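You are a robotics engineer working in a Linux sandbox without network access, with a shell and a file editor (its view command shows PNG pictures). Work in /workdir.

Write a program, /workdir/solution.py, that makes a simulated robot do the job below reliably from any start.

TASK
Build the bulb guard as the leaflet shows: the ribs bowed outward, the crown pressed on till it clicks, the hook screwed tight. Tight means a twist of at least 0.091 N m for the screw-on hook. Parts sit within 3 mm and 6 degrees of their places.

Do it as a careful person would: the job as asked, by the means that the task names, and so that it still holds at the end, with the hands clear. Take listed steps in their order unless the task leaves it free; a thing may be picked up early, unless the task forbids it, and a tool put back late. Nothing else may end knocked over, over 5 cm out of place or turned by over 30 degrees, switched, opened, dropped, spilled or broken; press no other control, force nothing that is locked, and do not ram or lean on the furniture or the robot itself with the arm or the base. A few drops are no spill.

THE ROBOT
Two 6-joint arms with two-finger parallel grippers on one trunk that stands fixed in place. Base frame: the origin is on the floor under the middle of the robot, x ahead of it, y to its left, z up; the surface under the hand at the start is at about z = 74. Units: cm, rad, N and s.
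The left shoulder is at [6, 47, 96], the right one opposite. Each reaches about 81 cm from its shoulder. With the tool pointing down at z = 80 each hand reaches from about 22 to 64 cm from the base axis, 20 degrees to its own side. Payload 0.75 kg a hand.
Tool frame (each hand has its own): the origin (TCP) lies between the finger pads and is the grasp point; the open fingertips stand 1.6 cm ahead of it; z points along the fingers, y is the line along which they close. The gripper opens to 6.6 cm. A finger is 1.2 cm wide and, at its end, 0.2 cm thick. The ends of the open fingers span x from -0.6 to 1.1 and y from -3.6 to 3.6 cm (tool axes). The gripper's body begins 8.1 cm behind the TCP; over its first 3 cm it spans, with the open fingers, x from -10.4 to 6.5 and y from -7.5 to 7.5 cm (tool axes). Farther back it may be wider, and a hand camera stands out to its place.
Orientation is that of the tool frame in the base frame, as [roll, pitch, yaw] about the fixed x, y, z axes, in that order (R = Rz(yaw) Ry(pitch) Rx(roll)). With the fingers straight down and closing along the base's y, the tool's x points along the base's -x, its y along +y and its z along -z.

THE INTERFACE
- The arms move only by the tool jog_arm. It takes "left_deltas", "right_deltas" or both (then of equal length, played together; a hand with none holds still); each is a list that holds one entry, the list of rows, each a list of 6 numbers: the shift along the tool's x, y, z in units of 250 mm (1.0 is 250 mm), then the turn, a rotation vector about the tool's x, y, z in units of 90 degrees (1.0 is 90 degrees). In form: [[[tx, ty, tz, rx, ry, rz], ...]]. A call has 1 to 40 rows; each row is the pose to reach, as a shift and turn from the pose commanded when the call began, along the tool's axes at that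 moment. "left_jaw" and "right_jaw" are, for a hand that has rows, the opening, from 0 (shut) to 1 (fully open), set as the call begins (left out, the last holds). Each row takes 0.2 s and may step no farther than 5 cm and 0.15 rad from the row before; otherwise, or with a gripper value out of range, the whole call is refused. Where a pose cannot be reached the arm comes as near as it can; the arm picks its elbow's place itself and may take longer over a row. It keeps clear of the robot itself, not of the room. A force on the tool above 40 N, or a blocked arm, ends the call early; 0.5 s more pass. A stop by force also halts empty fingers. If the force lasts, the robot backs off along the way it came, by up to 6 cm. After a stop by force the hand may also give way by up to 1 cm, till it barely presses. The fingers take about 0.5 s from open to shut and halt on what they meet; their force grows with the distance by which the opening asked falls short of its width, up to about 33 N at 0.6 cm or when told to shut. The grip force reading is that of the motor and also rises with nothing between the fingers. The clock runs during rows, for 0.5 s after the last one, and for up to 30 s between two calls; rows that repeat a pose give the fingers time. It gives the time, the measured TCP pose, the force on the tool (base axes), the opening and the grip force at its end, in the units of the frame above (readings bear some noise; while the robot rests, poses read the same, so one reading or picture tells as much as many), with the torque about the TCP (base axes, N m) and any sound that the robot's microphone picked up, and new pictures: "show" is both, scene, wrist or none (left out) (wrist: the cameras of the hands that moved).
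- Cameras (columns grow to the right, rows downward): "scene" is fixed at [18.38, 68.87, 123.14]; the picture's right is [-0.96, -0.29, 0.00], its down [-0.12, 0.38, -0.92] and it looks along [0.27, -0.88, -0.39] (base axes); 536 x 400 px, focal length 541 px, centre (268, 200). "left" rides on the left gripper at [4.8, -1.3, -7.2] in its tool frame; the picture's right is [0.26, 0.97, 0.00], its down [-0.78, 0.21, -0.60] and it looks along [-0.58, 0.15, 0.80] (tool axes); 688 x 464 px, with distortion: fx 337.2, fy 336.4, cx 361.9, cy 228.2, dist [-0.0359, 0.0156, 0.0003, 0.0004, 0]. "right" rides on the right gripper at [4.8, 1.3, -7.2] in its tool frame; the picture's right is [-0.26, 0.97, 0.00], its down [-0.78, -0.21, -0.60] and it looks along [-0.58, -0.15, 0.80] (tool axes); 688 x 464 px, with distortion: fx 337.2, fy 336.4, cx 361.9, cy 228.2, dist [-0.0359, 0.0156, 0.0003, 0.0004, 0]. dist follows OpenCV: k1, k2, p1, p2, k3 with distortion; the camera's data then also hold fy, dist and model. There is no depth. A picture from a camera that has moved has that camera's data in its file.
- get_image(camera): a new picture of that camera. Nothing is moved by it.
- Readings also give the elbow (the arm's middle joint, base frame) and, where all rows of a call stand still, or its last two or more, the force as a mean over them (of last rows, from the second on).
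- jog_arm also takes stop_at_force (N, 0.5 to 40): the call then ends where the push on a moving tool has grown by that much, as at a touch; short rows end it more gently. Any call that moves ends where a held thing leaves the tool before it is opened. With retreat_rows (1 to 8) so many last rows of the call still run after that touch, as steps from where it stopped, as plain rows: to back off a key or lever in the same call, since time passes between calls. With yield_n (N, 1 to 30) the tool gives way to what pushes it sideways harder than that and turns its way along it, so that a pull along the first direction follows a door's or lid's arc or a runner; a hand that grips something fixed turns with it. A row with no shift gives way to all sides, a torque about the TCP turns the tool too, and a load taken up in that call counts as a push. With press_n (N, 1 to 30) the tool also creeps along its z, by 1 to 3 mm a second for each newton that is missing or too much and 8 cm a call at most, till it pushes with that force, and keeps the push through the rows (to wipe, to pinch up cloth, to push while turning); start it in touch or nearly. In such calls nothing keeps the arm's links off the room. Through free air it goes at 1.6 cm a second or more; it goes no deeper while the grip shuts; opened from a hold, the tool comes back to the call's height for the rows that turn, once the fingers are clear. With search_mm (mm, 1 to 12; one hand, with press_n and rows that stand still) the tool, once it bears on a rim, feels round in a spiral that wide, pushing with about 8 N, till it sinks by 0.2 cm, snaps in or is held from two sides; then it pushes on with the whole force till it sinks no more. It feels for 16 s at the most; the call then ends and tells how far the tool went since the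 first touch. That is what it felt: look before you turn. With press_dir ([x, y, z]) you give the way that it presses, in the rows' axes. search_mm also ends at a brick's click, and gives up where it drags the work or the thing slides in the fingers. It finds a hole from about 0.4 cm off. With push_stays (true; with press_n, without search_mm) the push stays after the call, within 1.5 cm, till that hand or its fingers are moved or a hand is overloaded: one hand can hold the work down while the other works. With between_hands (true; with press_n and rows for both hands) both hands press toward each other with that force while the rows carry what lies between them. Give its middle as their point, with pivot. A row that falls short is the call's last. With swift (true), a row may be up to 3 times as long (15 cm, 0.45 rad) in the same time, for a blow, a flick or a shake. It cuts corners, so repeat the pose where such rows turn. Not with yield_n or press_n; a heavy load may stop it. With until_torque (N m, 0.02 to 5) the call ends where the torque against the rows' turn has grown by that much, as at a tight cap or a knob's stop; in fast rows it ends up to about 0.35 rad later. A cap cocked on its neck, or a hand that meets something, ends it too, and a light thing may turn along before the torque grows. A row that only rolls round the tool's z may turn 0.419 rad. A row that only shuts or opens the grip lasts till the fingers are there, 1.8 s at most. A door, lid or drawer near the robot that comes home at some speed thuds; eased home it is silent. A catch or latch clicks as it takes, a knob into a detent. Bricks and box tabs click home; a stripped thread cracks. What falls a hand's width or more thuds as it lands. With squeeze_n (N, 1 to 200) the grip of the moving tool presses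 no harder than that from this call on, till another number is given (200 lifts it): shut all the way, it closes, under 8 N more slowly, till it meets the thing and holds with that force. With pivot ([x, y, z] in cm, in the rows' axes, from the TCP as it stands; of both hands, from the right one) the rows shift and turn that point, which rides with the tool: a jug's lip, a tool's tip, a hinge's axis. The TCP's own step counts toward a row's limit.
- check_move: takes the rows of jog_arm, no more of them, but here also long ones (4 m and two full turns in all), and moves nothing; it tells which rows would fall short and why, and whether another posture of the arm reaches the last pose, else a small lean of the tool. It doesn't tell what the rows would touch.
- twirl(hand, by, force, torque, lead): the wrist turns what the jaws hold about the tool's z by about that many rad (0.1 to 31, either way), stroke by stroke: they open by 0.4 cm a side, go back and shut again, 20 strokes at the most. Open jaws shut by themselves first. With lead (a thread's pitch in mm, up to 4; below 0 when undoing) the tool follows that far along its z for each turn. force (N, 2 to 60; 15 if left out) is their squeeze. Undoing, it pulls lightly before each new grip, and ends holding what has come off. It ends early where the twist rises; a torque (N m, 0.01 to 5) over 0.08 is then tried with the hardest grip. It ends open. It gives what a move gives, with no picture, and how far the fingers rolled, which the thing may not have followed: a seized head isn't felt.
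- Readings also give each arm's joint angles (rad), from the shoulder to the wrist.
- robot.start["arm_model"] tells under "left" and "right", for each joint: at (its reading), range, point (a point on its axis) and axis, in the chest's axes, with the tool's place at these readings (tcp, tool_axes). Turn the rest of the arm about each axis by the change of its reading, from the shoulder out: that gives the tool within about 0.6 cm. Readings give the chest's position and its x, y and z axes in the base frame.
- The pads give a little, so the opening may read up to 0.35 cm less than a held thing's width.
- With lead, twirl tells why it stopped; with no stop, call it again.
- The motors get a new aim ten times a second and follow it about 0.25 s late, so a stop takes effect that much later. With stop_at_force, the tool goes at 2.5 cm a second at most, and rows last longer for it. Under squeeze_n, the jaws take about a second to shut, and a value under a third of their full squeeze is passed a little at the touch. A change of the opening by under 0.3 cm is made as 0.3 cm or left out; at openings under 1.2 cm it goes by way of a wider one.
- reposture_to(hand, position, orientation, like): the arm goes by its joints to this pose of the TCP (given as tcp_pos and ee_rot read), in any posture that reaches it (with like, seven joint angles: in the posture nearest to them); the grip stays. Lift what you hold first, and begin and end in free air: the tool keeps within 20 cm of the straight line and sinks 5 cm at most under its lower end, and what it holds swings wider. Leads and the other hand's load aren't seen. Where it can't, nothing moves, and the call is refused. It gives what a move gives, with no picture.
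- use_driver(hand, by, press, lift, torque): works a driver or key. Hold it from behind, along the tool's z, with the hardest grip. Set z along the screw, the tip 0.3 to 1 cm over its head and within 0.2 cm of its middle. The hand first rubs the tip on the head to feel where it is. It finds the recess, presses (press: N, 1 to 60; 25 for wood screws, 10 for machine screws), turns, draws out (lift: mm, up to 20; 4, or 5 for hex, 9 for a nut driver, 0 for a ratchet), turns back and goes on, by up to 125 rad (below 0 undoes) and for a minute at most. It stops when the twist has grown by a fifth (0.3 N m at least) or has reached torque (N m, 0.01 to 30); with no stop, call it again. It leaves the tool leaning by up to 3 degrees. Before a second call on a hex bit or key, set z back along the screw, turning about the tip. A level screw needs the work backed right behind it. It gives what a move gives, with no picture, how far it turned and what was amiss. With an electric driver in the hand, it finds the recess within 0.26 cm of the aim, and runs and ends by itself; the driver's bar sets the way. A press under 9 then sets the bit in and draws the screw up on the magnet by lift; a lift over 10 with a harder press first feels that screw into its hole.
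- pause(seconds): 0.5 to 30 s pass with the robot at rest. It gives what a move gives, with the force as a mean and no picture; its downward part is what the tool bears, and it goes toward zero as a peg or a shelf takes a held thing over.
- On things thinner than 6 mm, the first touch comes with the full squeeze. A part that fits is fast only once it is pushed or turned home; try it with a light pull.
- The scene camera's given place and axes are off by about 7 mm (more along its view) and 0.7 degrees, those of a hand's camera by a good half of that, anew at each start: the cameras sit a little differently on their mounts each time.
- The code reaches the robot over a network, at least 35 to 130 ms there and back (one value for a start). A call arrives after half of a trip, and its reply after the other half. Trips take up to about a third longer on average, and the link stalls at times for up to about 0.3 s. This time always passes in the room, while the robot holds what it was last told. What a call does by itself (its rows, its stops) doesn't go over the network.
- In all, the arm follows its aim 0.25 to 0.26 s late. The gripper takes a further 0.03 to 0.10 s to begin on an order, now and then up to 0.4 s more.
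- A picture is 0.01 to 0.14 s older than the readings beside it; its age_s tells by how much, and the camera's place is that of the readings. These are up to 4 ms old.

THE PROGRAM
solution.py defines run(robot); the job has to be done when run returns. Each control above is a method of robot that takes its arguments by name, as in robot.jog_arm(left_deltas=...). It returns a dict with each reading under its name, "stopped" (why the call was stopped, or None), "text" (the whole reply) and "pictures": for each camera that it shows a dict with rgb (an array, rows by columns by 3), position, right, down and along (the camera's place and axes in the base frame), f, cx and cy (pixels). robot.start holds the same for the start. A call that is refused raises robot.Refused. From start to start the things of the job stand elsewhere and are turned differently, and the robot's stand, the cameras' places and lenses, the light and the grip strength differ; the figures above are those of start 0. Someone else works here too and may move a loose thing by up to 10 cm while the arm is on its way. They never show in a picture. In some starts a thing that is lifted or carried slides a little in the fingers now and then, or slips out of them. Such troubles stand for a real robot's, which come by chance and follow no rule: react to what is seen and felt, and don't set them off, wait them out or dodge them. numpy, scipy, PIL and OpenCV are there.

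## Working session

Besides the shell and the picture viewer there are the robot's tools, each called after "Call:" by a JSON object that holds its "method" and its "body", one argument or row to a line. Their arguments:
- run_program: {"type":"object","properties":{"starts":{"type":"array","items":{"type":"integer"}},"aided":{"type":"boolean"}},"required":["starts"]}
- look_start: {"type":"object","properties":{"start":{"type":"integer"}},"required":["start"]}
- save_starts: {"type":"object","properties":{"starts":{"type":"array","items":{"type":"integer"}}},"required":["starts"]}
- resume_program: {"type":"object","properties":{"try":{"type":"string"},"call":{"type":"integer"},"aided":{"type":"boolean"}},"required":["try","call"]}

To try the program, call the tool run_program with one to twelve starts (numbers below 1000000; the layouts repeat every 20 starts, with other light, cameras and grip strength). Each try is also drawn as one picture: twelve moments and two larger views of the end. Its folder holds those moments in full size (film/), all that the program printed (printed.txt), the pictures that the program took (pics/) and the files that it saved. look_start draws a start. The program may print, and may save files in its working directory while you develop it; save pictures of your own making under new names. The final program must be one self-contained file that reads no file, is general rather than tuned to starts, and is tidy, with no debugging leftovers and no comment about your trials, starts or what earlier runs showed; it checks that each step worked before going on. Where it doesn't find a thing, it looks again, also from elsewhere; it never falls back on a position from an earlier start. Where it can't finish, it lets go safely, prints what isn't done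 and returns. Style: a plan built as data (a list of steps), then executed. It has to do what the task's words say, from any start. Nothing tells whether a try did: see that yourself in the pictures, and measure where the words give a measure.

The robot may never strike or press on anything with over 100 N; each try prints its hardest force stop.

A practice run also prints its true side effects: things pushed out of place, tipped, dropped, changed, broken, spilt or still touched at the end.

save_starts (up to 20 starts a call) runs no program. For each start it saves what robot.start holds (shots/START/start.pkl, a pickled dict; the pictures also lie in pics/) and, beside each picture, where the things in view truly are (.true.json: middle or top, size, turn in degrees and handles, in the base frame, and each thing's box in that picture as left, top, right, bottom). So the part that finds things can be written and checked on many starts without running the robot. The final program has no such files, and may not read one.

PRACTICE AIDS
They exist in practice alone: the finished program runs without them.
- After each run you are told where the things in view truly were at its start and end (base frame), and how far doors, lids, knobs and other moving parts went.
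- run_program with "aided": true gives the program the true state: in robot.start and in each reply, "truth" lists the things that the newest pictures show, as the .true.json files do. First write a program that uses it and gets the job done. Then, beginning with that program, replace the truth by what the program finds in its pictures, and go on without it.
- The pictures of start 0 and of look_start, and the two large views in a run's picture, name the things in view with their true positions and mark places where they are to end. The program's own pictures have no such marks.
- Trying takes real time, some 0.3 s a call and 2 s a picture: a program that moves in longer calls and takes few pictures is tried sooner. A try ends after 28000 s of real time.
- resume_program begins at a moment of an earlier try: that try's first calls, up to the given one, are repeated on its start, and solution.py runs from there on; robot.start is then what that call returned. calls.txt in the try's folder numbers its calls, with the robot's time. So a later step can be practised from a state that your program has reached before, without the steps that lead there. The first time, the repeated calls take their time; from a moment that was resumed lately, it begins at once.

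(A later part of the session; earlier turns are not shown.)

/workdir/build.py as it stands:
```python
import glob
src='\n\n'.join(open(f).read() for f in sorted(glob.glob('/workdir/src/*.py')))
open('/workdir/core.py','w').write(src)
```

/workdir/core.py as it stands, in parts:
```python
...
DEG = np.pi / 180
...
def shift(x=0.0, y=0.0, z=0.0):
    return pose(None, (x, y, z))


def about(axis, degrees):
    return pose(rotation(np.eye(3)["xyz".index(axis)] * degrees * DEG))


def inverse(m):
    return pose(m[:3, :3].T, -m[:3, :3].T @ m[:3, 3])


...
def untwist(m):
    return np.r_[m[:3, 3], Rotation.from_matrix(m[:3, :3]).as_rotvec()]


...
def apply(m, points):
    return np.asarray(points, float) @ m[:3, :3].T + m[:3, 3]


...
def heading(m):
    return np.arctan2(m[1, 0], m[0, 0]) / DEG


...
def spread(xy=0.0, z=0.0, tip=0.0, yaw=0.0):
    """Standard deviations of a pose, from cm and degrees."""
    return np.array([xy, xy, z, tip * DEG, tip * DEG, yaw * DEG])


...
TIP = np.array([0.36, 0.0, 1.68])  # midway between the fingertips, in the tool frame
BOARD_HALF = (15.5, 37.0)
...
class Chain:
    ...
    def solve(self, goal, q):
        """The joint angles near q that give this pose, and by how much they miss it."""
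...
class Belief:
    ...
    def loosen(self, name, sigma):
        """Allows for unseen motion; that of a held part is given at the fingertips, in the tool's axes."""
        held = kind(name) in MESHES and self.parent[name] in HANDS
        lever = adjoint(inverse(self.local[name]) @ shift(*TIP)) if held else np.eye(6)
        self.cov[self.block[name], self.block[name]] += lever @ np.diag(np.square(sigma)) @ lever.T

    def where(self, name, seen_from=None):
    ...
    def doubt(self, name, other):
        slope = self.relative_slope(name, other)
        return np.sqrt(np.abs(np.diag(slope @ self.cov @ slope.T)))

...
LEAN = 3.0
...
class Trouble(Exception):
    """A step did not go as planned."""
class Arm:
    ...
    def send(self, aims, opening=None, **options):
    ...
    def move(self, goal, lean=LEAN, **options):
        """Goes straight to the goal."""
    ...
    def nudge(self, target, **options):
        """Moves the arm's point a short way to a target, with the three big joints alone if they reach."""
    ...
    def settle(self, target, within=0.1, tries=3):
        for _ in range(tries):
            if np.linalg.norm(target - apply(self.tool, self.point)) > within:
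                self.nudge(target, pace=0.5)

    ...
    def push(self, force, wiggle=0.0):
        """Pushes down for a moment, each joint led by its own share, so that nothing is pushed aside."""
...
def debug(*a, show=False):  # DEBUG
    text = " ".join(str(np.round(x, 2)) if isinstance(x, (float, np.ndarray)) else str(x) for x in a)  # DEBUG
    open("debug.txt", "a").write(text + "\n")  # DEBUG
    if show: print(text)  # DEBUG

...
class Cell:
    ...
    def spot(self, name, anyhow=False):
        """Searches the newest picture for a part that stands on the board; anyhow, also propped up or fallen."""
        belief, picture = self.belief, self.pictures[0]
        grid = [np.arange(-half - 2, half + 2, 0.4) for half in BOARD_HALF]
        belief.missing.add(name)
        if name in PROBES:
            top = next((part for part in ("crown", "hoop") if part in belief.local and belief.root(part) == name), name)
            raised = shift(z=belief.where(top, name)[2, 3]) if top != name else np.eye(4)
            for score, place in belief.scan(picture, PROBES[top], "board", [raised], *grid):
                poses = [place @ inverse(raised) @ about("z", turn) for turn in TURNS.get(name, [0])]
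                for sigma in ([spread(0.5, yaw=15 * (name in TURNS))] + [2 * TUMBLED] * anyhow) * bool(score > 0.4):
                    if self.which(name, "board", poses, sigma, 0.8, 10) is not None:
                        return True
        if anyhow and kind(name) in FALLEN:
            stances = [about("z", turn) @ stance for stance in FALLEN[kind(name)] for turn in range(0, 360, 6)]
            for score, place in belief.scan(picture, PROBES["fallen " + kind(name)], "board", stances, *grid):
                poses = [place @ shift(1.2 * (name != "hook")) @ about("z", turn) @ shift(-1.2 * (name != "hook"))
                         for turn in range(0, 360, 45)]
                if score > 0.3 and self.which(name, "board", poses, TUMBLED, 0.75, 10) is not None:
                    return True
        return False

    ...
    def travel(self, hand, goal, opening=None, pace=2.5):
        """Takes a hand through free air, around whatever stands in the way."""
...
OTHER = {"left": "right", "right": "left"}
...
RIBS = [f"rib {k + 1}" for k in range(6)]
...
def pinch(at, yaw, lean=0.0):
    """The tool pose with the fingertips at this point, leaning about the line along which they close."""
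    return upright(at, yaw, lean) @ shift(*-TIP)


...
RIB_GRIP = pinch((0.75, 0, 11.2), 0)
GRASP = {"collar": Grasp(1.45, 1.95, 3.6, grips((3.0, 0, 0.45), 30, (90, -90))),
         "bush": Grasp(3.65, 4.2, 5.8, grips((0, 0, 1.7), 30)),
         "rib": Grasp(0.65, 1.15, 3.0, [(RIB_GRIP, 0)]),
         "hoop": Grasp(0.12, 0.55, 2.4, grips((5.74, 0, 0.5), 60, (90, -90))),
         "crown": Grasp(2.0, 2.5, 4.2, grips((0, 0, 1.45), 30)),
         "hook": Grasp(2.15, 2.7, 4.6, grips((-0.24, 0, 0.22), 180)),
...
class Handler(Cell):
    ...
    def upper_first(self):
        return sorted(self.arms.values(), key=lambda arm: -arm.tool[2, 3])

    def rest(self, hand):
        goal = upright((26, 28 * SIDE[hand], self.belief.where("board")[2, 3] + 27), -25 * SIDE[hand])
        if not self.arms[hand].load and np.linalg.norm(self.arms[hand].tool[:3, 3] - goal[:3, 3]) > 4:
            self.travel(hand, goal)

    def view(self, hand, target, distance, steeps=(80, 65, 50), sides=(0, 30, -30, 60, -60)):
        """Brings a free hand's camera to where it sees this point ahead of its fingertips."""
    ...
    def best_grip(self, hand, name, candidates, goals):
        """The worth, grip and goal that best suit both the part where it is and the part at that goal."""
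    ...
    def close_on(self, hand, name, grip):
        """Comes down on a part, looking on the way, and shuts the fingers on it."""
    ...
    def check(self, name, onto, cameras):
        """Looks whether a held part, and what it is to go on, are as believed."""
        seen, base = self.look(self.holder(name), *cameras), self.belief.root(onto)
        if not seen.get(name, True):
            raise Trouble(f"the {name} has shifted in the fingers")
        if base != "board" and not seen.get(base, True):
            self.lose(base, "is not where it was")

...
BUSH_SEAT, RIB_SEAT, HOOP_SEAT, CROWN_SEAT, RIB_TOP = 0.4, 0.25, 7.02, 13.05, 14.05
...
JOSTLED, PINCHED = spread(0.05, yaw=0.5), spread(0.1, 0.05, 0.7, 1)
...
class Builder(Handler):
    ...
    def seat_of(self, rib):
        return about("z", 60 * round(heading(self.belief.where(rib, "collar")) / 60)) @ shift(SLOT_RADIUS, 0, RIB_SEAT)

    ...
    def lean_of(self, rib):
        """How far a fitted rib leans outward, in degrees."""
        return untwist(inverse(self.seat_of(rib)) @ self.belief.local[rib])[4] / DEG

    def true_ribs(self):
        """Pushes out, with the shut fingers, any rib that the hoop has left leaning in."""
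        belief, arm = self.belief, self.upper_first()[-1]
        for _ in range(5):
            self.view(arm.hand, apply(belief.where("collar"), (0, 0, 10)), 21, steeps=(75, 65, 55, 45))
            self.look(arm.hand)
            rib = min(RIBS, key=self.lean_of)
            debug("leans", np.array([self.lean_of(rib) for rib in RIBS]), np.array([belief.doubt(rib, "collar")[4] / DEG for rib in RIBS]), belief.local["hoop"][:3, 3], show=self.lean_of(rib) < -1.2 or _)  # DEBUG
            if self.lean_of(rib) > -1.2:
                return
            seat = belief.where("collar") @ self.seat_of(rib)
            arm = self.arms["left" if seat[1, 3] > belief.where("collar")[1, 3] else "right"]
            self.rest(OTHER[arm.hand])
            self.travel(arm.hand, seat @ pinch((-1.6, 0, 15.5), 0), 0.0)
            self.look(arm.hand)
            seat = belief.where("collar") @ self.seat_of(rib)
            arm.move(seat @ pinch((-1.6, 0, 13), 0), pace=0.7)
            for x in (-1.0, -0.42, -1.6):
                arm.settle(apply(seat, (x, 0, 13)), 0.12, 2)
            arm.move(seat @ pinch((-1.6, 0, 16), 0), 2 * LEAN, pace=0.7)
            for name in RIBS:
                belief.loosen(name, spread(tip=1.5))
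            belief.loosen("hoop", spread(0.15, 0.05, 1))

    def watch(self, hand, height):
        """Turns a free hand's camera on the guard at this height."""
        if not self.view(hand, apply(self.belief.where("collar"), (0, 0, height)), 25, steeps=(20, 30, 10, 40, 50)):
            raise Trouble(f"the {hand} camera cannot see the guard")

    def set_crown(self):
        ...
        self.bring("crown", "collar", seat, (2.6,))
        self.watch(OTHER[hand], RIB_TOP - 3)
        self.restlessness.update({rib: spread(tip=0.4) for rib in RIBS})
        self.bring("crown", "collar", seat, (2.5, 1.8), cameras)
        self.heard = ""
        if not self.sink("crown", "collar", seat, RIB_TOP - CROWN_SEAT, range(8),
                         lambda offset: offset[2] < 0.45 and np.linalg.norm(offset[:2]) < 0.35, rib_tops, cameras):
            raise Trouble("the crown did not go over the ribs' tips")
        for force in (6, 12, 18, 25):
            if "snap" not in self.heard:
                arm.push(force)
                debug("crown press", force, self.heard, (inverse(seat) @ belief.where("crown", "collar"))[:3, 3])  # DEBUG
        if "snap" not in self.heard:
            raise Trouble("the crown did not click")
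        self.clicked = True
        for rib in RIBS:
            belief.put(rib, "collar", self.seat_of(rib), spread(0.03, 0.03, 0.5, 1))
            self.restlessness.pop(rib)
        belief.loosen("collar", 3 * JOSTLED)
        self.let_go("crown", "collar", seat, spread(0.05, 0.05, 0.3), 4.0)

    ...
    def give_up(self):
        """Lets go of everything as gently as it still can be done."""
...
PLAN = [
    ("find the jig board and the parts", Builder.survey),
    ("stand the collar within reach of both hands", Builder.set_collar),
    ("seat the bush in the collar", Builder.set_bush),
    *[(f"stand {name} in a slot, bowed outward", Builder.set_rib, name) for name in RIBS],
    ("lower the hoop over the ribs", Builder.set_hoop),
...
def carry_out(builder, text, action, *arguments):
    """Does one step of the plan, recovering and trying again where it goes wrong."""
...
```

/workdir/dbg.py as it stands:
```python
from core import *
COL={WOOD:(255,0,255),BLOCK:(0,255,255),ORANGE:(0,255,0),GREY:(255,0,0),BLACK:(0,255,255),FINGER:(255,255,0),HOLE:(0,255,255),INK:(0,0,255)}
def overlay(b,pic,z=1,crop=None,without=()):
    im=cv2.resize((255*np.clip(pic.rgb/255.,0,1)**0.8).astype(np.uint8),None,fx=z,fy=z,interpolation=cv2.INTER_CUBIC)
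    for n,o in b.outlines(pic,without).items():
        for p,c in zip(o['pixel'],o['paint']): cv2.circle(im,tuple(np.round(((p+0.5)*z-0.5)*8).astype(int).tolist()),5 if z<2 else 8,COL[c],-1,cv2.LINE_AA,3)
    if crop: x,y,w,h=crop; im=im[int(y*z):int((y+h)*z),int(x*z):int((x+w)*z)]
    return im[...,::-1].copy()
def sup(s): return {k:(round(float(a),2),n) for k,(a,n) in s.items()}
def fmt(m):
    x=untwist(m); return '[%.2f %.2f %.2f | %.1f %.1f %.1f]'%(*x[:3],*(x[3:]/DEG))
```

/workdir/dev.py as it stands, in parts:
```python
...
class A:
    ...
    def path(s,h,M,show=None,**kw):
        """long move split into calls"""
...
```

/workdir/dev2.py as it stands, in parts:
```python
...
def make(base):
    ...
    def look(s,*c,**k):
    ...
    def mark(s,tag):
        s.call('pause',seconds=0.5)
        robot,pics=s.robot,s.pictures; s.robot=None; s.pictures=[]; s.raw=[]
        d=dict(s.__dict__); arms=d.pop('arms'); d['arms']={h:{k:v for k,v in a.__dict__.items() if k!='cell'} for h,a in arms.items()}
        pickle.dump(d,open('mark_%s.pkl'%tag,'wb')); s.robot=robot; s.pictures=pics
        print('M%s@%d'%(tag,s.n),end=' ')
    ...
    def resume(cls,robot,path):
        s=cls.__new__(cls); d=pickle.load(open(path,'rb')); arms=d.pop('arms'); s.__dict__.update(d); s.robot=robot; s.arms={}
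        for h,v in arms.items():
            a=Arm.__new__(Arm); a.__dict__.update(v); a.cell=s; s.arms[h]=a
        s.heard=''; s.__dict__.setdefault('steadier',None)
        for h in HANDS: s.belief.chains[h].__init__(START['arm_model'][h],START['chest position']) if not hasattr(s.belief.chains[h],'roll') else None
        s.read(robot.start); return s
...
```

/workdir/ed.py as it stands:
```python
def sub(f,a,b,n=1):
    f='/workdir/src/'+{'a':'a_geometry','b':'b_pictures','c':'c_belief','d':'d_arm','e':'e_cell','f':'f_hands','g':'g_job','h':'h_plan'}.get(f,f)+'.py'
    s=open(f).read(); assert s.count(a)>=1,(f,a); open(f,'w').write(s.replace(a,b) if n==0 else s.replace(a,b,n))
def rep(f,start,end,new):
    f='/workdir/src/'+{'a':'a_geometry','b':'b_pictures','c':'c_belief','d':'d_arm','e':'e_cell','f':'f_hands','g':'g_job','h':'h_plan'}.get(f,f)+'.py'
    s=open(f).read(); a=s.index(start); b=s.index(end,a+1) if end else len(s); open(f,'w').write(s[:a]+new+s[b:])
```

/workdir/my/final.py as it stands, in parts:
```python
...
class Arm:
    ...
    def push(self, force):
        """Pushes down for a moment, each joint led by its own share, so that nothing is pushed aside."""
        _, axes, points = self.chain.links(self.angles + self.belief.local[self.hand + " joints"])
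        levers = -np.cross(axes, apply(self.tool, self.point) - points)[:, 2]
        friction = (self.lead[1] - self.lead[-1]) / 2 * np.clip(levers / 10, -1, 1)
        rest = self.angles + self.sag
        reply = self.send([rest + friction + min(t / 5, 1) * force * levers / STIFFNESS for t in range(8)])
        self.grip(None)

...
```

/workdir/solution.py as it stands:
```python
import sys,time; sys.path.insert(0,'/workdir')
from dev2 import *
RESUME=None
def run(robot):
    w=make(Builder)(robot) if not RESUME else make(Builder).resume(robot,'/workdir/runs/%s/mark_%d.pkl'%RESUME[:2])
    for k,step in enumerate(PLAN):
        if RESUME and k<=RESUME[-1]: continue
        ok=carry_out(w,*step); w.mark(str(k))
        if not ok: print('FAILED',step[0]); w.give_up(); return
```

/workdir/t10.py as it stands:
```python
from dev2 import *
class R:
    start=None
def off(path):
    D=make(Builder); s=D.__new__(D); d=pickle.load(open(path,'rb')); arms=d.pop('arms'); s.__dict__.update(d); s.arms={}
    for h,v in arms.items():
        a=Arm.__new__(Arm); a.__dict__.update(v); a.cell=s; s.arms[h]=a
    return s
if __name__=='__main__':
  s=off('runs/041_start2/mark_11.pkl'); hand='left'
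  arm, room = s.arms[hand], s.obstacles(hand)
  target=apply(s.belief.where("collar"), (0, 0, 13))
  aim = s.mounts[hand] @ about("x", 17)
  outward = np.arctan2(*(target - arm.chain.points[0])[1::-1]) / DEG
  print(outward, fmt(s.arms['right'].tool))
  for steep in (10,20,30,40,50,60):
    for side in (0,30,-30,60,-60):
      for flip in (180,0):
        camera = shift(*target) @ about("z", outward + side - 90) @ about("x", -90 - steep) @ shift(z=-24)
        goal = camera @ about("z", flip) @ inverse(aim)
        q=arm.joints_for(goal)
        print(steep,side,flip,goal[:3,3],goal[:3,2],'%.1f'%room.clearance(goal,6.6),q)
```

```bash
cd /workdir; ls runs/052_start118 | grep -E '^o04(9[0-9])|^o050' | head; ls runs/052_start130 | grep -E '^o05[0-5]' | tr '\n' ' '; cat mont.py; head -c 1500 runs/052_start115/printed.txt; grep -v '^sink\|^coax' runs/052_start115/debug.txt | tail -12 | cut -c1-200
```

```text
o0490_r.jpg
o0496_l.jpg
o0499_l.jpg
o0504_l.jpg
o0507_l.jpg
o0503_r.jpg o0509_r.jpg o0514_r.jpg o0519_r.jpg o0524_r.jpg o0527_r.jpg o0532_r.jpg o0537_r.jpg o0541_r.jpg o0547_r.jpg o0553_r.jpg o0558_r.jpg import sys,cv2,numpy as np
def mont(files,out,cols=2,scale=1.0):
    ims=[cv2.imread(f) if isinstance(f,str) else f for f in files]
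    H=max(i.shape[0] for i in ims);W=max(i.shape[1] for i in ims)
    o=[]
    for f,i in zip(files,ims):
        i=cv2.copyMakeBorder(i,0,H-i.shape[0],0,W-i.shape[1],cv2.BORDER_CONSTANT)
        if scale!=1: i=cv2.resize(i,None,fx=scale,fy=scale,interpolation=cv2.INTER_AREA if scale<1 else cv2.INTER_CUBIC)
        if isinstance(f,str): cv2.putText(i,f.split('/')[-1],(5,15),0,0.5,(0,255,255),1)
        o.append(i)
    while len(o)%cols: o.append(o[0]*0)
    cv2.imwrite(out,np.vstack([np.hstack(o[i:i+cols]) for i in range(0,len(o),cols)]))
if __name__=='__main__':
    mont(sys.argv[4:],sys.argv[1],int(sys.argv[2]),float(sys.argv[3]))
M0@18 trace collar right True 0.93 [-0.07  0.13 -0.74  4.    3.62  1.19] call 37
M1@46 M2@86 M3@145 M4@186 M5@229 M6@278 M7@317 trace rib 6 right True 0.96 [ 0.08  0.22 -0.48  1.03 -0.15 -0.28] call 353
M8@379 M9@417 M10@421 press the crown on till it clicks: the crown did not click
press the crown on till it clicks: row 1 steps farther than a row can; nothing moved
Traceback (most recent call last):
  File "/workdir/core.py", line 2025, in carry_out
    action(builder, *arguments)
    ~~~~~~^^^^^^^^^^^^^^^^^^^^^
  File "/workdir/core.py", line 1769, in set_crown
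    arm.push(force)
    ~~~~~~~~^^^^^^^
  File "/workdir/core.py", line 889, in push
    self.grip(None)
    ~~~~~~~~~^^^^^^
  File "/workdir/core.py", line 852, in grip
    self.send([self.angles + self.sag] * rows, opening)
    ~~~~~~~~~^^^^^^^^^^^^^^^^^^^^^^^^^^^^^^^^^^^^^^^^^^
  File "/workdir/core.py", line 792, in send
    reply = self.cell.call("jog_arm", **options)
  File "/workdir/dev2.py", line 11, in call
    r=base.call(s,control,**a)
  File "/workdir/core.py", line 990, in call
    reply = getattr(self.robot, control)(**arguments)
Refused: row 1 steps farther than a row can; nothing moved
press the crown on till it clicks: row 1 steps farther than a row can; nothing moved
Traceback (most recent call last):
  File "crown press 12  [ 0.24  0.11 -0.  ]
push 18 [ 1.7  2.3 24.5] None
crown press 18  [ 0.2   0.03 -0.01]
push 25 [-1.1 -2.7 26. ] None
crown press 25  [0.26 0.1  0.09]
push 6 [-1.4 -3.3  8.6] None
crown press 6  [ 0.22 -0.01 -0.05]
push 12 [-0.8 -1.6 17.4] None
crown press 12  [ 0.18 -0.23  0.08]
push 18 [ 3.   6.2 27.8] None
crown press 18  [ 0.13 -0.33 -0.04]
push 25 [ 1.2  5.4 35.3] None
```

```bash
cd /workdir && python3 mont.py my/m1.jpg 2 0.5 runs/052_start118/o0496_l.jpg runs/052_start118/o0499_l.jpg runs/052_start130/o0527_r.jpg runs/052_start130/o0537_r.jpg; grep -E 'crown|push' runs/052_start115/debug.txt | cut -c1-200; grep -E 'crown press' runs/052_start1*/debug.txt runs/048*/debug.txt | grep snap | cut -c10-
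```

```text
push 3 [ 1.2 -2.8  1.5] None
sink crown right 0 aim [-0.08 -0.2 ] landed [-0.01 -0.09  0.65] seen [ 0.07 -0.03  0.73] tilt [ 0.03 -0.35 -0.42] mouth [-0.04 -0.13] call 467
sink crown right 1 aim [-0.12 -0.2 ] landed [0.2  0.27 0.38] seen [0.16 0.13 0.55] tilt [ 1.02 -0.64  0.28] mouth [ 0.01 -0.08] call 478
sink crown right 2 aim [0. 0.] landed [0.04 0.13 0.08] seen [0.09 0.09 0.15] tilt [-0.01 -0.16  0.03] mouth [ 0.01 -0.12] call 484
push 6 [0.8 0.4 8. ] None
crown press 6  [0.21 0.11 0.05]
push 12 [ 0.6  2.  16.9] None
crown press 12  [ 0.24  0.11 -0.  ]
push 18 [ 1.7  2.3 24.5] None
crown press 18  [ 0.2   0.03 -0.01]
push 25 [-1.1 -2.7 26. ] None
crown press 25  [0.26 0.1  0.09]
sink crown right 0 aim [-0.08 -0.27] landed [-0.02 -0.18  1.01] seen [-0.05 -0.22  1.02] tilt [-0.12  0.36 -0.25] mouth [-0.03 -0.2 ] call 524
sink crown right 1 aim [-0.08 -0.24] landed [ 0.17 -0.01 -0.01] seen [ 0.15  0.05 -0.03] tilt [-1.05  0.68  0.27] mouth [-0.   -0.18] call 533
push 6 [-1.4 -3.3  8.6] None
crown press 6  [ 0.22 -0.01 -0.05]
push 12 [-0.8 -1.6 17.4] None
crown press 12  [ 0.18 -0.23  0.08]
push 18 [ 3.   6.2 27.8] None
crown press 18  [ 0.13 -0.33 -0.04]
push 25 [ 1.2  5.4 35.3] None
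start112/debug.txt:crown press 6 snap [ 0.06 -0.02 -0.02]
start113/debug.txt:crown press 6 snap [ 0.02 -0.04  0.02]
start117/debug.txt:crown press 6 snap [ 0.06 -0.02  0.05]
start118/debug.txt:crown press 6 snap [ 0.03 -0.04  0.05]
start119/debug.txt:crown press 6 snap [-0.13  0.09  0.01]
start121/debug.txt:crown press 6 snap [-0.23 -0.08  0.11]
start130/debug.txt:crown press 6 snap [-0.15  0.02  0.  ]
start100/debug.txt:crown press 6 snap [-0.   -0.12 -0.02]
start101/debug.txt:crown press 6 snap [-0.04 -0.13 -0.06]
start102/debug.txt:crown press 12 snap [ 0.04 -0.12  0.04]
start103/debug.txt:crown press 6 snap [-0.1  -0.01  0.  ]
start104/debug.txt:crown press 6 snap [-0.12  0.01 -0.01]
start105/debug.txt:crown press 12 snap [-0.14 -0.1  -0.06]
start106/debug.txt:crown press 6 snap [-0.01  0.06 -0.02]
start107/debug.txt:crown press 12 snap [-0.09 -0.15  0.03]
start108/debug.txt:crown press 12 snap [ 0.17 -0.03  0.02]
start109/debug.txt:crown press 6 snap [ 0.01 -0.03  0.02]
start110/debug.txt:crown press 6 snap [-0.07 -0.   -0.06]
start111/debug.txt:crown press 6 snap [0.08 0.23 0.05]
```

View /workdir/my/m1.jpg

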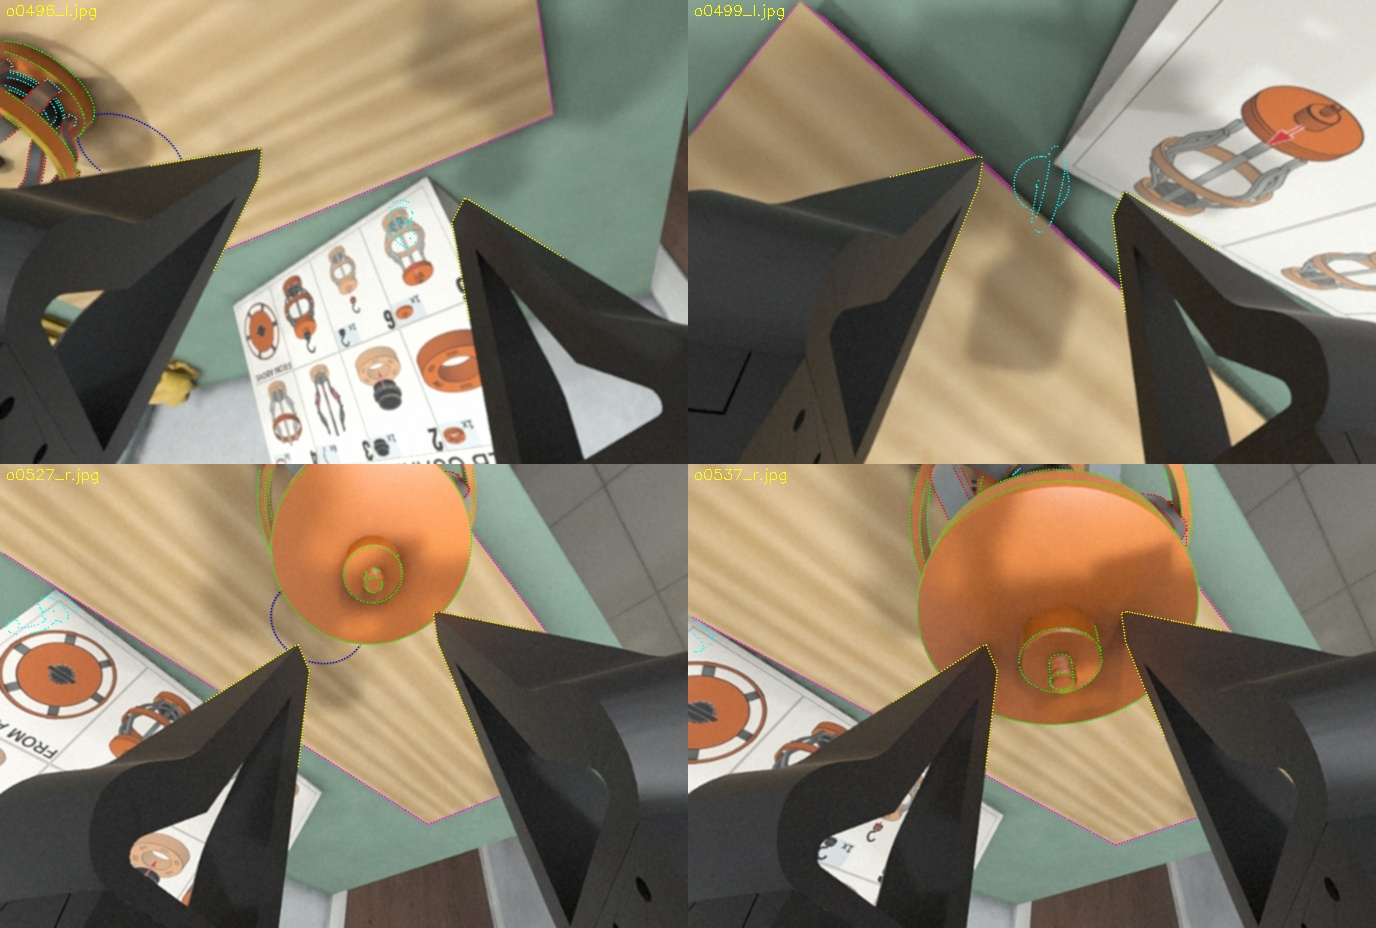

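```bash
cd /workdir && cat > e4.py <<'E'
from ed import *
sub('e','grid = [np.arange(-half - 2, half + 2, 0.4) for half in BOARD_HALF]','grid = [np.arange(0.8 - half, half - 0.8, 0.4) for half in BOARD_HALF]')
sub('d','''        self.send([self.angles + self.sag] * rows, opening)
''','''        rest = self.angles + self.sag
        self.send([*np.linspace(self.aim, rest, int(np.abs(rest - self.aim).sum() / 0.07) + 2)[1:-1]] + [rest] * rows, opening)
''')
rep('g','    def true_ribs(self):','    def watch(','''    def spread_ribs(self, arm, rib):
        """Pushes this rib and the opposite one out against the hoop, by opening the fingers between their tips."""
        belief = self.belief
        grip = min((about("z", heading(self.seat_of(rib))) @ pinch((0, 0, RIB_TOP - 0.75), yaw) for yaw in (90, -90)),
                   key=lambda grip: abs(arm.chain.solve(belief.where("collar") @ grip, arm.angles)[0][5]))
        self.travel(arm.hand, shift(z=2.5) @ belief.where("collar") @ grip, 3.5)
        for _ in range(2):
            self.look(arm.hand)
            arm.move(belief.where("collar") @ grip, pace=0.7)
            arm.settle(apply(belief.where("collar") @ grip, TIP), 0.07)
        debug("spread", apply(inverse(belief.where("collar") @ grip) @ arm.tool, TIP) - TIP, show=True)  # DEBUG
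        for opening in (4.6, 5.0, 5.35, 5.7, 3.5):
            arm.grip(opening)
        arm.move(shift(z=2.5) @ arm.tool, 2 * LEAN, pace=0.7)
        for name in RIBS:
            belief.loosen(name, spread(tip=1.5))
        belief.loosen("hoop", spread(0.15, 0.05, 1))

    def true_ribs(self):
        """Spreads any ribs that the hoop has left leaning in."""
        belief, arm = self.belief, self.upper_first()[-1]
        for _ in range(5):
            self.view(arm.hand, apply(belief.where("collar"), (0, 0, 10)), 21, steeps=(75, 65, 55, 45))
            self.look(arm.hand)
            rib = min(RIBS, key=self.lean_of)
            debug("leans", np.array([self.lean_of(rib) for rib in RIBS]), np.array([belief.doubt(rib, "collar")[4] / DEG for rib in RIBS]), belief.local["hoop"][:3, 3], show=self.lean_of(rib) < -1.0 or _)  # DEBUG
            if self.lean_of(rib) > -1.0:
                return
            self.spread_ribs(arm, rib)

''')
sub('g','''        for force in (6, 12, 18, 25):
            if "snap" not in self.heard:
                arm.push(force)
                debug("crown press", force, self.heard, (inverse(seat) @ belief.where("crown", "collar"))[:3, 3])  # DEBUG
''','''        for force in (6, 12, 12, 18, 18):
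            if "snap" in self.heard:
                break
            for _ in range(3):
                if np.linalg.norm(belief.where("crown", "collar")[:2, 3]) > 0.12:
                    arm.settle(apply(belief.where("collar"), (0, 0, CROWN_SEAT + 0.25)), 0.08)
                    self.check("crown", "collar", cameras)
                    debug("crown centred", belief.where("crown", "collar")[:3, 3] - seat[:3, 3], untwist(inverse(seat) @ belief.where("crown", "collar"))[3:] / DEG)  # DEBUG
            arm.push(force)
            debug("crown press", force, self.heard, belief.where("crown", "collar")[:3, 3] - seat[:3, 3])  # DEBUG
''')
sub('g','''            if "snap" in self.heard:
                break
            for _''','''            for _''')
sub('g','''        if "snap" not in self.heard:
            raise Trouble("the crown did not click")
''','''            if "snap" in self.heard:
                break
        else:
            raise Trouble("the crown did not click")
''')
sub('g','''                if np.linalg.norm(belief.where("crown", "collar")[:2, 3]) > 0.12:''','''                if "snap" not in self.heard and np.linalg.norm(belief.where("crown", "collar")[:2, 3]) > 0.12:''')
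E
PYTHONPATH=/workdir python3 e4.py && python3 build.py && cat > my/full.py <<'E'
import sys,time; sys.path.insert(0,'/workdir')
from dev2 import *
RESUME=None
UNTIL=99
def run(robot):
    w=make(Builder)(robot) if not RESUME else make(Builder).resume(robot,'/workdir/runs/%s/mark_%d.pkl'%RESUME[:2])
    for k,step in enumerate(PLAN[:UNTIL+1]):
        if RESUME and k<=RESUME[-1]: continue
        ok=carry_out(w,*step); w.mark(str(k))
        if not ok: print('FAILED',step[0]); w.give_up(); return
E
cat > res.sh <<'E'
#!/bin/bash
# res.sh run mark until
sed "s/^RESUME=None/RESUME=('$1',$2)/; s/^UNTIL=99/UNTIL=${3:-99}/" my/full.py > solution.py
E
chmod +x res.sh; ./res.sh 052_start115 10 11; grep -h leans runs/052_start*/debug.txt | cut -c1-150; grep -h coaxed runs/052_start*/debug.txt | cut -c1-100 | head -40;  for s in 112 113 114 115 116 117 118 119 121 130; do echo -n "$s: "; grep '^sink' runs/052_start$s/debug.txt | awk '{k=$2; if($2=="rib")k="r"$3; c[k]++; if(!(k in o)){o[k]=++n; name[n]=k}} END{for(i=1;i<=n;i++) printf "%s=%d ",name[i],c[name[i]]; print ""}'; done
```

```text
leans [ 1.12  0.98  0.38  0.67 -0.   -0.11] [0.16 0.15 0.16 0.23 0.26 0.18] [0.09 0.01 7.01]
leans [0.58 0.21 0.33 0.97 0.95 0.6 ] [0.15 0.14 0.16 0.19 0.23 0.21] [-0.06 -0.03  7.02]
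leans [0.58 0.98 0.96 0.18 0.26 0.73] [0.2  0.17 0.16 0.22 0.17 0.18] [-0.04 -0.04  7.03]
leans [0.44 0.09 0.1  0.92 0.99 0.66] [0.15 0.16 0.18 0.19 0.23 0.18] [-0.05  0.05  7.04]
leans [ 0.82  1.35  1.22  0.34 -0.11  0.26] [0.19 0.15 0.17 0.23 0.2  0.15] [-0.08  0.04  7.  ]
leans [0.12 0.36 0.65 0.37 0.74 0.83] [0.17 0.16 0.2  0.25 0.23 0.16] [-0.01 -0.04  7.02]
leans [ 0.25 -0.02  0.19  0.84  1.18  0.75] [0.17 0.14 0.16 0.22 0.17 0.18] [0.02 0.08 7.  ]
leans [ 0.3   1.97 -1.94 -1.03 -0.89  0.66] [0.18 0.15 0.23 0.24 0.24 0.18] [ 0.17 -0.08  7.02]
leans [-0.25  2.09 -1.01 -2.08 -1.14  1.31] [0.19 0.17 0.22 0.25 0.22 0.18] [ 0.29 -0.08  7.03]
leans [-0.16  1.6  -1.81 -1.38 -0.71  1.47] [0.22 0.22 0.18 0.19 0.17 0.16] [ 0.25 -0.06  7.  ]
leans [-0.72  1.98 -0.65 -2.46 -1.09  1.74] [0.18 0.17 0.21 0.26 0.22 0.17] [ 0.34 -0.04  7.03]
leans [ 0.24  1.72 -2.1  -0.95 -0.72  1.11] [0.22 0.21 0.18 0.2  0.16 0.16] [ 0.22 -0.1   7.01]
leans [0.37 0.49 0.76 0.28 0.47 0.72] [0.16 0.14 0.18 0.22 0.21 0.15] [0.02 0.03 6.94]
leans [-0.16  0.42  1.03 -0.08  0.59  0.59] [0.18 0.15 0.15 0.21 0.16 0.16] [-0.07 -0.04  7.03]
coaxed [-0.02  0.02  0.55] moved [-0.14  0.24]
coaxed [-0.04  0.07  0.55] moved [ 0.04 -0.23]
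coaxed [-0.04  0.03  0.77] moved [ 0.03 -0.25]
coaxed [ 0.01 -0.01  0.63] moved [-0.24 -0.65]
coaxed [-0.03 -0.04  0.51] moved [-0.51  0.52]
coaxed [-0.16  0.14  1.05] moved [-0.19 -0.31]
coaxed [ 0.02 -0.03  0.27] moved [0.01 0.04]
coaxed [-0.03 -0.05  0.63] moved [-0.23  0.21]
coaxed [-0.2  -0.04  1.44] moved [-0.02  0.01]
coaxed [-0.01  0.02  0.53] moved [-0.35  0.01]
coaxed [ 0.   -0.    0.32] moved [0.02 0.09]
coaxed [-0.02 -0.02  0.46] moved [-0.04  0.43]
coaxed [-0.05 -0.02  0.77] moved [-0.23  0.21]
coaxed [-0.03 -0.01  0.67] moved [-0.3   0.12]
112: bush=1 r1=2 r2=4 r3=3 r4=3 r5=4 r6=1 crown=1 hook=2 
113: bush=1 r1=4 r2=1 r3=2 r4=5 r5=4 r6=1 crown=3 hook=1 
114: bush=1 r1=2 r2=1 r3=7 r4=2 r5=4 r6=3 crown=1 hook=1 
115: bush=1 r1=4 r2=1 r3=1 r4=2 r5=1 r6=5 crown=5 
116: bush=1 r1=7 r2=1 r3=5 r4=4 r5=4 r6=4 crown=2 hook=1 
117: bush=1 r1=2 r2=1 r3=4 r4=14 r5=1 r6=3 crown=1 hook=1 
118: bush=1 r1=4 r2=1 r3=4 r4=1 r5=3 r6=3 crown=2 
119: bush=1 r1=1 r2=5 r3=3 r4=3 r5=2 r6=1 crown=5 hook=1 
121: bush=1 r1=2 r2=4 r3=4 r4=1 r5=1 r6=3 crown=1 hook=1 
130: bush=1 r1=3 r2=2 r3=6 r4=3 r5=2 r6=1 crown=1 
```

Call:
{"method": "resume_program", "body": {
  "try": "052_start115",
  "call": 421
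}}

```text
start 115: the program ran to its end; ended at 901 s after 45 calls; force stops 0; side effects: none; picture: runs/053_start115/film.png
truly, at the start (base frame, cm): guard collar middle [44.6, -9.1, 76.9], turned -89.0 degrees; holder bush middle [36.7, 3.8, 77.3], turned -89.0 degrees; curved guard rib middle [39.8, 11.3, 82.9], turned 1.0 degrees; curved guard rib middle [39.6, 17.5, 82.9], turned 1.0 degrees; curved guard rib middle [39.5, 23.7, 82.9], turned 1.0 degrees; curved guard rib middle [39.8, -29.7, 82.9], turned 1.0 degrees; curved guard rib middle [39.9, -35.9, 82.9], turned 1.0 degrees; curved guard rib middle [40.1, -42.1, 82.9], turned 1.0 degrees; guard hoop middle [51.6, 10.1, 76.8], turned -89.0 degrees; guard crown middle [53.5, -25.8, 77.7], turned -89.0 degrees; screw-on hook middle [37.9, -21.8, 78.9], turned -89.0 degrees; bulb guard jig board middle [44.6, -9.1, 75.6], turned -89.0 degrees; bulb guard leaflet middle [74.2, -10.6, 87.3], turned -90.0 degrees
truly, at the end (base frame, cm): guard collar middle [33.5, -3.1, 76.9], turned -89.0 degrees; holder bush middle [33.6, -3.0, 77.7], turned 1.0 degrees; curved guard rib middle [37.3, -0.8, 83.2], turned 31.0 degrees; curved guard rib middle [33.4, 1.3, 83.2], turned 91.0 degrees; curved guard rib middle [29.7, -1.0, 83.2], turned 153.0 degrees; curved guard rib middle [37.3, -5.2, 83.2], turned -29.0 degrees; curved guard rib middle [33.6, -7.4, 83.2], turned -89.0 degrees; curved guard rib middle [29.8, -5.3, 83.2], turned -149.0 degrees; guard hoop middle [33.5, -3.1, 83.8], turned -153.0 degrees; guard crown middle [33.5, -3.1, 90.8], turned -89.0 degrees; screw-on hook middle [37.9, -21.8, 78.9], turned -89.0 degrees; bulb guard jig board middle [44.6, -9.1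, 75.6], turned -89.0 degrees; bulb guard leaflet middle [74.2, -10.6, 87.3], turned -90.0 degrees
   call 460 jog_arm None {'heard': 'snap'}
M11@466
```

```bash
cd /workdir; cut -c1-170 runs/053_start115/debug.txt; grep -A0 'rib 4' runs/052_start117/debug.txt | cut -c1-150 | head -24; ./res.sh 052_start119 9 11
```

```text
sink crown right 0 aim [-0.07 -0.2 ] landed [0.06 0.03 0.17] seen [ 0.05 -0.01  0.17] tilt [-0.58  0.58  0.17] mouth [ 0.03 -0.1 ] call 459
push 6 [ 0.5  2.  16.7] None
crown press 6 snap [-0.06  0.08  0.05]
trace rib 4 right True 0.96 [-0.6  -0.41 -0.13 -1.98  2.89  0.76] call 254
sink rib 4 right 0 aim [-0.01 -0.09] landed [0.22 0.37 1.88] seen [-0.35 -0.13  1.74] tilt [-1.3   3.03  0.83] mouth 0 call 254
sink rib 4 right 1 aim [ 0.07 -0.02] landed [ 0.05 -0.05  1.43] seen [-0.03 -0.15  1.45] tilt [-0.6   0.49  0.13] mouth 0 call 261
sink rib 4 right 2 aim [ 0.08 -0.02] landed [ 0.03 -0.16  1.46] seen [-0.01 -0.19  1.46] tilt [-1.13  0.47  0.32] mouth 0 call 268
sink rib 4 right 3 aim [0.09 0.06] landed [ 0.13 -0.07  1.43] seen [ 0.14 -0.19  1.53] tilt [-0.64  0.22  0.36] mouth 0 call 275
sink rib 4 right 4 aim [0.01 0.04] landed [0.03 0.01 1.46] seen [ 0.06 -0.03  1.48] tilt [-0.22  0.3   0.32] mouth 0 call 279
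--
trace rib 4 right True 1.0 [-0.36  0.23 -0.01  1.14  1.76  0.33] call 282
--
sink rib 4 right 5 aim [0.07 0.03] landed [0.04 0.07 1.35] seen [ 0.13 -0.04  0.91] tilt [-0.53  0.48  0.44] mouth 0 call 289
sink rib 4 right 6 aim [0. 0.] landed [-0.03  0.09  0.77] seen [0.12 0.01 0.79] tilt [ 0.16  0.16 -0.21] mouth 0 call 293
sink rib 4 right 7 aim [0. 0.] landed [-0.01  0.32  0.39] seen [ 0.15 -0.01  0.38] tilt [ 0.45  0.13 -2.1 ] mouth 0 call 298
sink rib 4 right 8 aim [ 0.04 -0.07] landed [0.08 0.2  1.43] seen [0.09 0.25 1.44] tilt [0.59 0.46 0.08] mouth 0 call 315
sink rib 4 right 9 aim [-0.08 -0.11] landed [-0.01  0.25  1.42] seen [-0.02  0.25  1.38] tilt [ 0.53  0.15 -0.22] mouth 0 call 320
sink rib 4 right 10 aim [ 0.   -0.21] landed [0.04 0.3  1.42] seen [0.07 0.54 1.61] tilt [1.06 0.23 1.8 ] mouth 0 call 327
sink rib 4 right 11 aim [-0.01 -0.09] landed [-0.01  0.3   1.32] seen [0.03 0.18 1.3 ] tilt [ 1.17 -0.01 -0.99] mouth 0 call 334
sink rib 4 right 12 aim [-0.09 -0.19] landed [-0.06  0.08  1.38] seen [-0.02  0.07  1.47] tilt [ 0.31  0.06 -0.32] mouth 0 call 341
--
trace rib 4 right True 1.0 [ 0.06 -0.19 -0.   -0.89 -0.2   0.01] call 350
sink rib 4 right 13 aim [0. 0.] landed [0.03 0.26 0.03] seen [ 0.12 -0.01  0.07] tilt [-0.14  0.17  0.15] mouth 0 call 350
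--
inspect {'board': 0.97, 'holders': 0.81, 'rib 1': 0.84, 'rib 2': 0.92, 'rib 3': 0.95, 'rib 4': 1.0, 'rib 5': 0.96, 'rib 6': 0.9, 'collar': 0.92, 'crow
```

Call:
{"method": "resume_program", "body": {
  "try": "052_start119",
  "call": 437
}}

```text
start 119: the program ran to its end; ended at 1099 s after 172 calls; force stops 0; side effects: none; picture: runs/054_start119/film.png
truly, at the start (base frame, cm): guard collar middle [42.4, -2.9, 76.9], turned -91.0 degrees; holder bush middle [35.1, 10.3, 77.3], turned -91.0 degrees; curved guard rib middle [38.5, 17.7, 82.9], turned -1.0 degrees; curved guard rib middle [38.6, 23.9, 82.9], turned -1.0 degrees; curved guard rib middle [38.7, 30.1, 82.9], turned -1.0 degrees; curved guard rib middle [36.7, -23.3, 82.9], turned -1.0 degrees; curved guard rib middle [36.6, -29.5, 82.9], turned -1.0 degrees; curved guard rib middle [36.5, -35.7, 82.9], turned -1.0 degrees; guard hoop middle [50.2, 16.0, 76.8], turned -91.0 degrees; guard crown middle [50.6, -20.0, 77.7], turned -91.0 degrees; screw-on hook middle [35.2, -15.3, 78.9], turned -91.0 degrees; bulb guard jig board middle [42.4, -2.9, 75.6], turned -91.0 degrees; bulb guard leaflet middle [75.1, 4.3, 87.3], turned -101.0 degrees
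truly, at the end (base frame, cm): guard collar middle [36.3, -1.6, 76.9], turned -112.0 degrees; holder bush middle [36.4, -1.7, 77.7], turned -112.0 degrees; curved guard rib middle [40.6, -1.0, 83.2], turned 5.0 degrees; curved guard rib middle [37.9, 2.5, 83.2], turned 68.0 degrees; curved guard rib middle [33.8, 1.6, 83.3], turned 128.0 degrees; curved guard rib middle [38.9, -5.0, 83.2], turned -52.0 degrees; curved guard rib middle [34.7, -5.6, 83.2], turned -109.0 degrees; curved guard rib middle [32.0, -2.2, 83.2], turned -170.0 degrees; guard hoop middle [36.2, -1.5, 83.8], turned -174.0 degrees; guard crown middle [36.3, -1.6, 90.8], turned -51.0 degrees; screw-on hook middle [35.2, -15.3, 78.9], turned -91.0 degrees; bulb guard jig board middle [42.4, -2.9, 75.6], turned -91.0 degrees; bulb guard leaflet middle [75.1, 4.3, 87.3], turned -101.0 degrees
leans [ 0.3   1.98 -1.97 -1.07 -0.94  0.67] [0.17 0.15 0.21 0.24 0.24 0.18] [ 0.17 -0.08  7.01]
spread [ 0.02 -0.05  0.03]
leans [ 0.57  1.14 -2.01 -1.21 -1.15  0.6 ] [0.2  0.22 0.2  0.27 0.23 0.18] [ 0.18 -0.16  7.01]
spread [0.01 0.08 0.11]
leans [-0.04  0.56 -1.29 -1.71 -0.81  1.26] [0.2  0.27 0.2  0.26 0.23 0.19] [ 0.22 -0.09  7.  ]
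spread [ 0.03 -0.03  0.12]
leans [-0.1   1.73 -1.02 -1.94 -1.15  1.26] [0.2  0.31 0.18 0.25 0.21 0.18] [ 0.26 -0.11  6.99]
spread [ 0.   -0.09  0.  ]
leans [-0.16  1.11 -1.42 -1.64 -0.88  1.14] [0.2  0.31 0.18 0.25 0.21 0.19] [ 0.21 -0.1   7.  ]
spread [-0.03  0.03 -0.09]
M10@547    call 598 jog_arm None {'heard': 'snap'}
M11@609
```

```bash
cd /workdir && cat > e5.py <<'E'
from ed import *
rep('g','    def spread_ribs(self, arm, rib):','    def watch(','''    def gap_at(self, rib):
        """How far the hoop stands off a fitted rib."""
        return apply(self.belief.where("hoop", rib), (0, 0, 0.7))[0] + 5.55 - 2.42

    def raise_hoop(self, rib):
        """Frees a rib whose ledge is caught inside the hoop, by raising the hoop a little with the next rib."""
        belief = self.belief
        beside = [other for other in RIBS if 30 < abs(heading(belief.where(other, rib))) < 90]
        _, hand, other = max((self.best_grip(hand, other, GRASP["rib"].grips, [belief.where(other)])[0], hand, other)
                             for hand in HANDS for other in beside)
        arm = self.arms[hand]
        self.rest(OTHER[hand])
        self.close_on(hand, other, RIB_GRIP)
        low = apply(arm.tool, TIP)
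        for height in (0.3, 0.6, 0.3, 0.0, -0.2):
            arm.nudge(low + (0, 0, height), pace=0.2, free=False)
            debug("raise", hand, other, apply(arm.tool, TIP) - low)  # DEBUG
        arm.grip(1.9)
        arm.move(shift(z=4) @ arm.tool, 2 * LEAN, pace=0.7)
        return arm

    def spread_ribs(self, arm, rib):
        """Pushes this rib and the opposite one out against the hoop, by opening the fingers between their tips."""
        belief = self.belief
        grip = min((about("z", heading(self.seat_of(rib))) @ pinch((0, 0, RIB_TOP - 0.75), yaw) for yaw in (90, -90)),
                   key=lambda grip: abs(arm.chain.solve(belief.where("collar") @ grip, arm.angles)[0][5]))
        self.travel(arm.hand, shift(z=2.5) @ belief.where("collar") @ grip, 3.5)
        for _ in range(2):
            self.look(arm.hand)
            arm.move(belief.where("collar") @ grip, pace=0.7)
            arm.settle(apply(belief.where("collar") @ grip, TIP), 0.07)
        debug("spread", apply(inverse(belief.where("collar") @ grip) @ arm.tool, TIP) - TIP, show=True)  # DEBUG
        for opening in (4.6, 5.0, 5.35, 5.7, 3.5):
            arm.grip(opening)
        arm.move(shift(z=2.5) @ arm.tool, 2 * LEAN, pace=0.7)

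    def true_ribs(self):
        """Sets right any rib that the hoop has left leaning in."""
        belief, arm = self.belief, self.upper_first()[-1]
        for _ in range(7):
            self.view(arm.hand, apply(belief.where("collar"), (0, 0, 10)), 21, steeps=(75, 65, 55, 45))
            self.look(arm.hand)
            caught, leaning = max(RIBS, key=self.gap_at), min(RIBS, key=self.lean_of)
            debug("leans", np.array([self.lean_of(rib) for rib in RIBS]), "gaps", np.array([self.gap_at(rib) for rib in RIBS]), belief.local["hoop"][:3, 3], show=self.lean_of(leaning) < -0.8 or _)  # DEBUG
            if self.gap_at(caught) > 0.38:
                arm = self.raise_hoop(caught)
            elif self.lean_of(leaning) < -0.8:
                self.spread_ribs(arm, leaning)
            else:
                return
            for name in RIBS:
                belief.loosen(name, spread(tip=1.5, yaw=1))
            belief.loosen("hoop", spread(0.15, 0.05, 1))
            belief.loosen("collar", 2 * JOSTLED)

''')
E
PYTHONPATH=/workdir python3 e5.py && python3 build.py && ./res.sh 052_start119 9 11 && cat > t23.py <<'E'
from t10 import *
import glob
for p in sorted(glob.glob('runs/052_start*/mark_10.pkl'))+['runs/048_start%d/mark_9.pkl'%k for k in (106,108,111)]:
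    s=off(p); print(p[5:17],np.array([s.gap_at(r) for r in RIBS]),np.array([s.lean_of(r) for r in RIBS]))
E
python3 t23.py
```

```text
052_start112 [0.07 0.06 0.04 0.09 0.09 0.06] [ 1.12  0.98  0.38  0.67 -0.   -0.11]
052_start113 [0.05 0.03 0.02 0.07 0.07 0.06] [0.58 0.21 0.33 0.97 0.95 0.6 ]
052_start114 [0.04 0.03 0.06 0.05 0.07 0.06] [0.58 0.98 0.96 0.18 0.26 0.73]
052_start115 [0.06 0.04 0.06 0.07 0.08 0.07] [0.44 0.09 0.1  0.92 0.99 0.66]
052_start116 [ 0.1   0.04 -0.01  0.07  0.06  0.02] [ 0.82  1.35  1.22  0.34 -0.11  0.26]
052_start117 [0.07 0.05 0.05 0.07 0.07 0.07] [0.12 0.36 0.65 0.37 0.74 0.83]
052_start118 [0.09 0.04 0.03 0.09 0.07 0.05] [ 0.25 -0.02  0.19  0.84  1.18  0.75]
052_start119 [0.06 0.1  0.62 0.03 0.01 0.01] [ 0.32  1.76 -2.16 -0.87 -0.64  1.07]
052_start121 [0.07 0.03 0.01 0.12 0.11 0.07] [0.37 0.49 0.76 0.28 0.47 0.72]
052_start130 [0.07 0.07 0.07 0.06 0.07 0.12] [-0.16  0.42  1.03 -0.08  0.59  0.59]
048_start106 [ 0.09  0.04  0.04  0.1  -0.08  0.06] [ 1.21  1.89  0.88  0.03  0.57 -0.33]
048_start108 [0.06 0.04 0.01 0.63 0.08 0.06] [ 1.36  0.31 -0.31 -2.55  0.81 -0.25]
048_start111 [0.6  0.07 0.05 0.12 0.01 0.08] [-1.6   0.98 -0.89  1.57  0.45 -1.55]
```

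Call:
{"method": "resume_program", "body": {
  "try": "052_start119",
  "call": 437
}}

```text
start 119: the program ran to its end; ended at 978 s after 92 calls; force stops 0; side effects: none; picture: runs/055_start119/film.png
truly, at the start (base frame, cm): guard collar middle [42.4, -2.9, 76.9], turned -91.0 degrees; holder bush middle [35.1, 10.3, 77.3], turned -91.0 degrees; curved guard rib middle [38.5, 17.7, 82.9], turned -1.0 degrees; curved guard rib middle [38.6, 23.9, 82.9], turned -1.0 degrees; curved guard rib middle [38.7, 30.1, 82.9], turned -1.0 degrees; curved guard rib middle [36.7, -23.3, 82.9], turned -1.0 degrees; curved guard rib middle [36.6, -29.5, 82.9], turned -1.0 degrees; curved guard rib middle [36.5, -35.7, 82.9], turned -1.0 degrees; guard hoop middle [50.2, 16.0, 76.8], turned -91.0 degrees; guard crown middle [50.6, -20.0, 77.7], turned -91.0 degrees; screw-on hook middle [35.2, -15.3, 78.9], turned -91.0 degrees; bulb guard jig board middle [42.4, -2.9, 75.6], turned -91.0 degrees; bulb guard leaflet middle [75.1, 4.3, 87.3], turned -101.0 degrees
truly, at the end (base frame, cm): guard collar middle [35.3, -1.1, 76.9], turned -96.0 degrees; holder bush middle [35.3, -1.2, 77.7], turned -96.0 degrees; curved guard rib middle [39.2, 0.7, 83.2], turned 24.0 degrees; curved guard rib middle [35.7, 3.2, 83.2], turned 85.0 degrees; curved guard rib middle [31.7, 1.4, 83.2], turned 146.0 degrees; curved guard rib middle [38.8, -3.7, 83.2], turned -35.0 degrees; curved guard rib middle [34.9, -5.5, 83.2], turned -94.0 degrees; curved guard rib middle [31.3, -3.0, 83.2], turned -154.0 degrees; guard hoop middle [35.3, -1.1, 83.8], turned -161.0 degrees; guard crown middle [35.3, -1.1, 90.8], turned -96.0 degrees; screw-on hook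 middle [35.2, -15.3, 78.9], turned -91.0 degrees; bulb guard jig board middle [42.4, -2.9, 75.6], turned -91.0 degrees; bulb guard leaflet middle [75.1, 4.3, 87.3], turned -101.0 degrees
leans [ 0.29  1.99 -1.86 -1.06 -0.9   0.66] gaps [0.08 0.04 0.56 0.09 0.09 0.06] [ 0.18 -0.09  7.01]
leans [ 0.89  2.03 -0.82 -0.65 -1.05  0.22] gaps [0.07 0.07 0.38 0.08 0.07 0.04] [ 0.14 -0.15  7.04]
spread [0.04 0.02 0.01]
leans [0.68 1.1  1.01 0.09 0.07 0.47] gaps [0.07 0.07 0.05 0.07 0.05 0.03] [ 0.04 -0.07  7.02]
M10@483    call 523 jog_arm None {'heard': 'snap'}
M11@529
```

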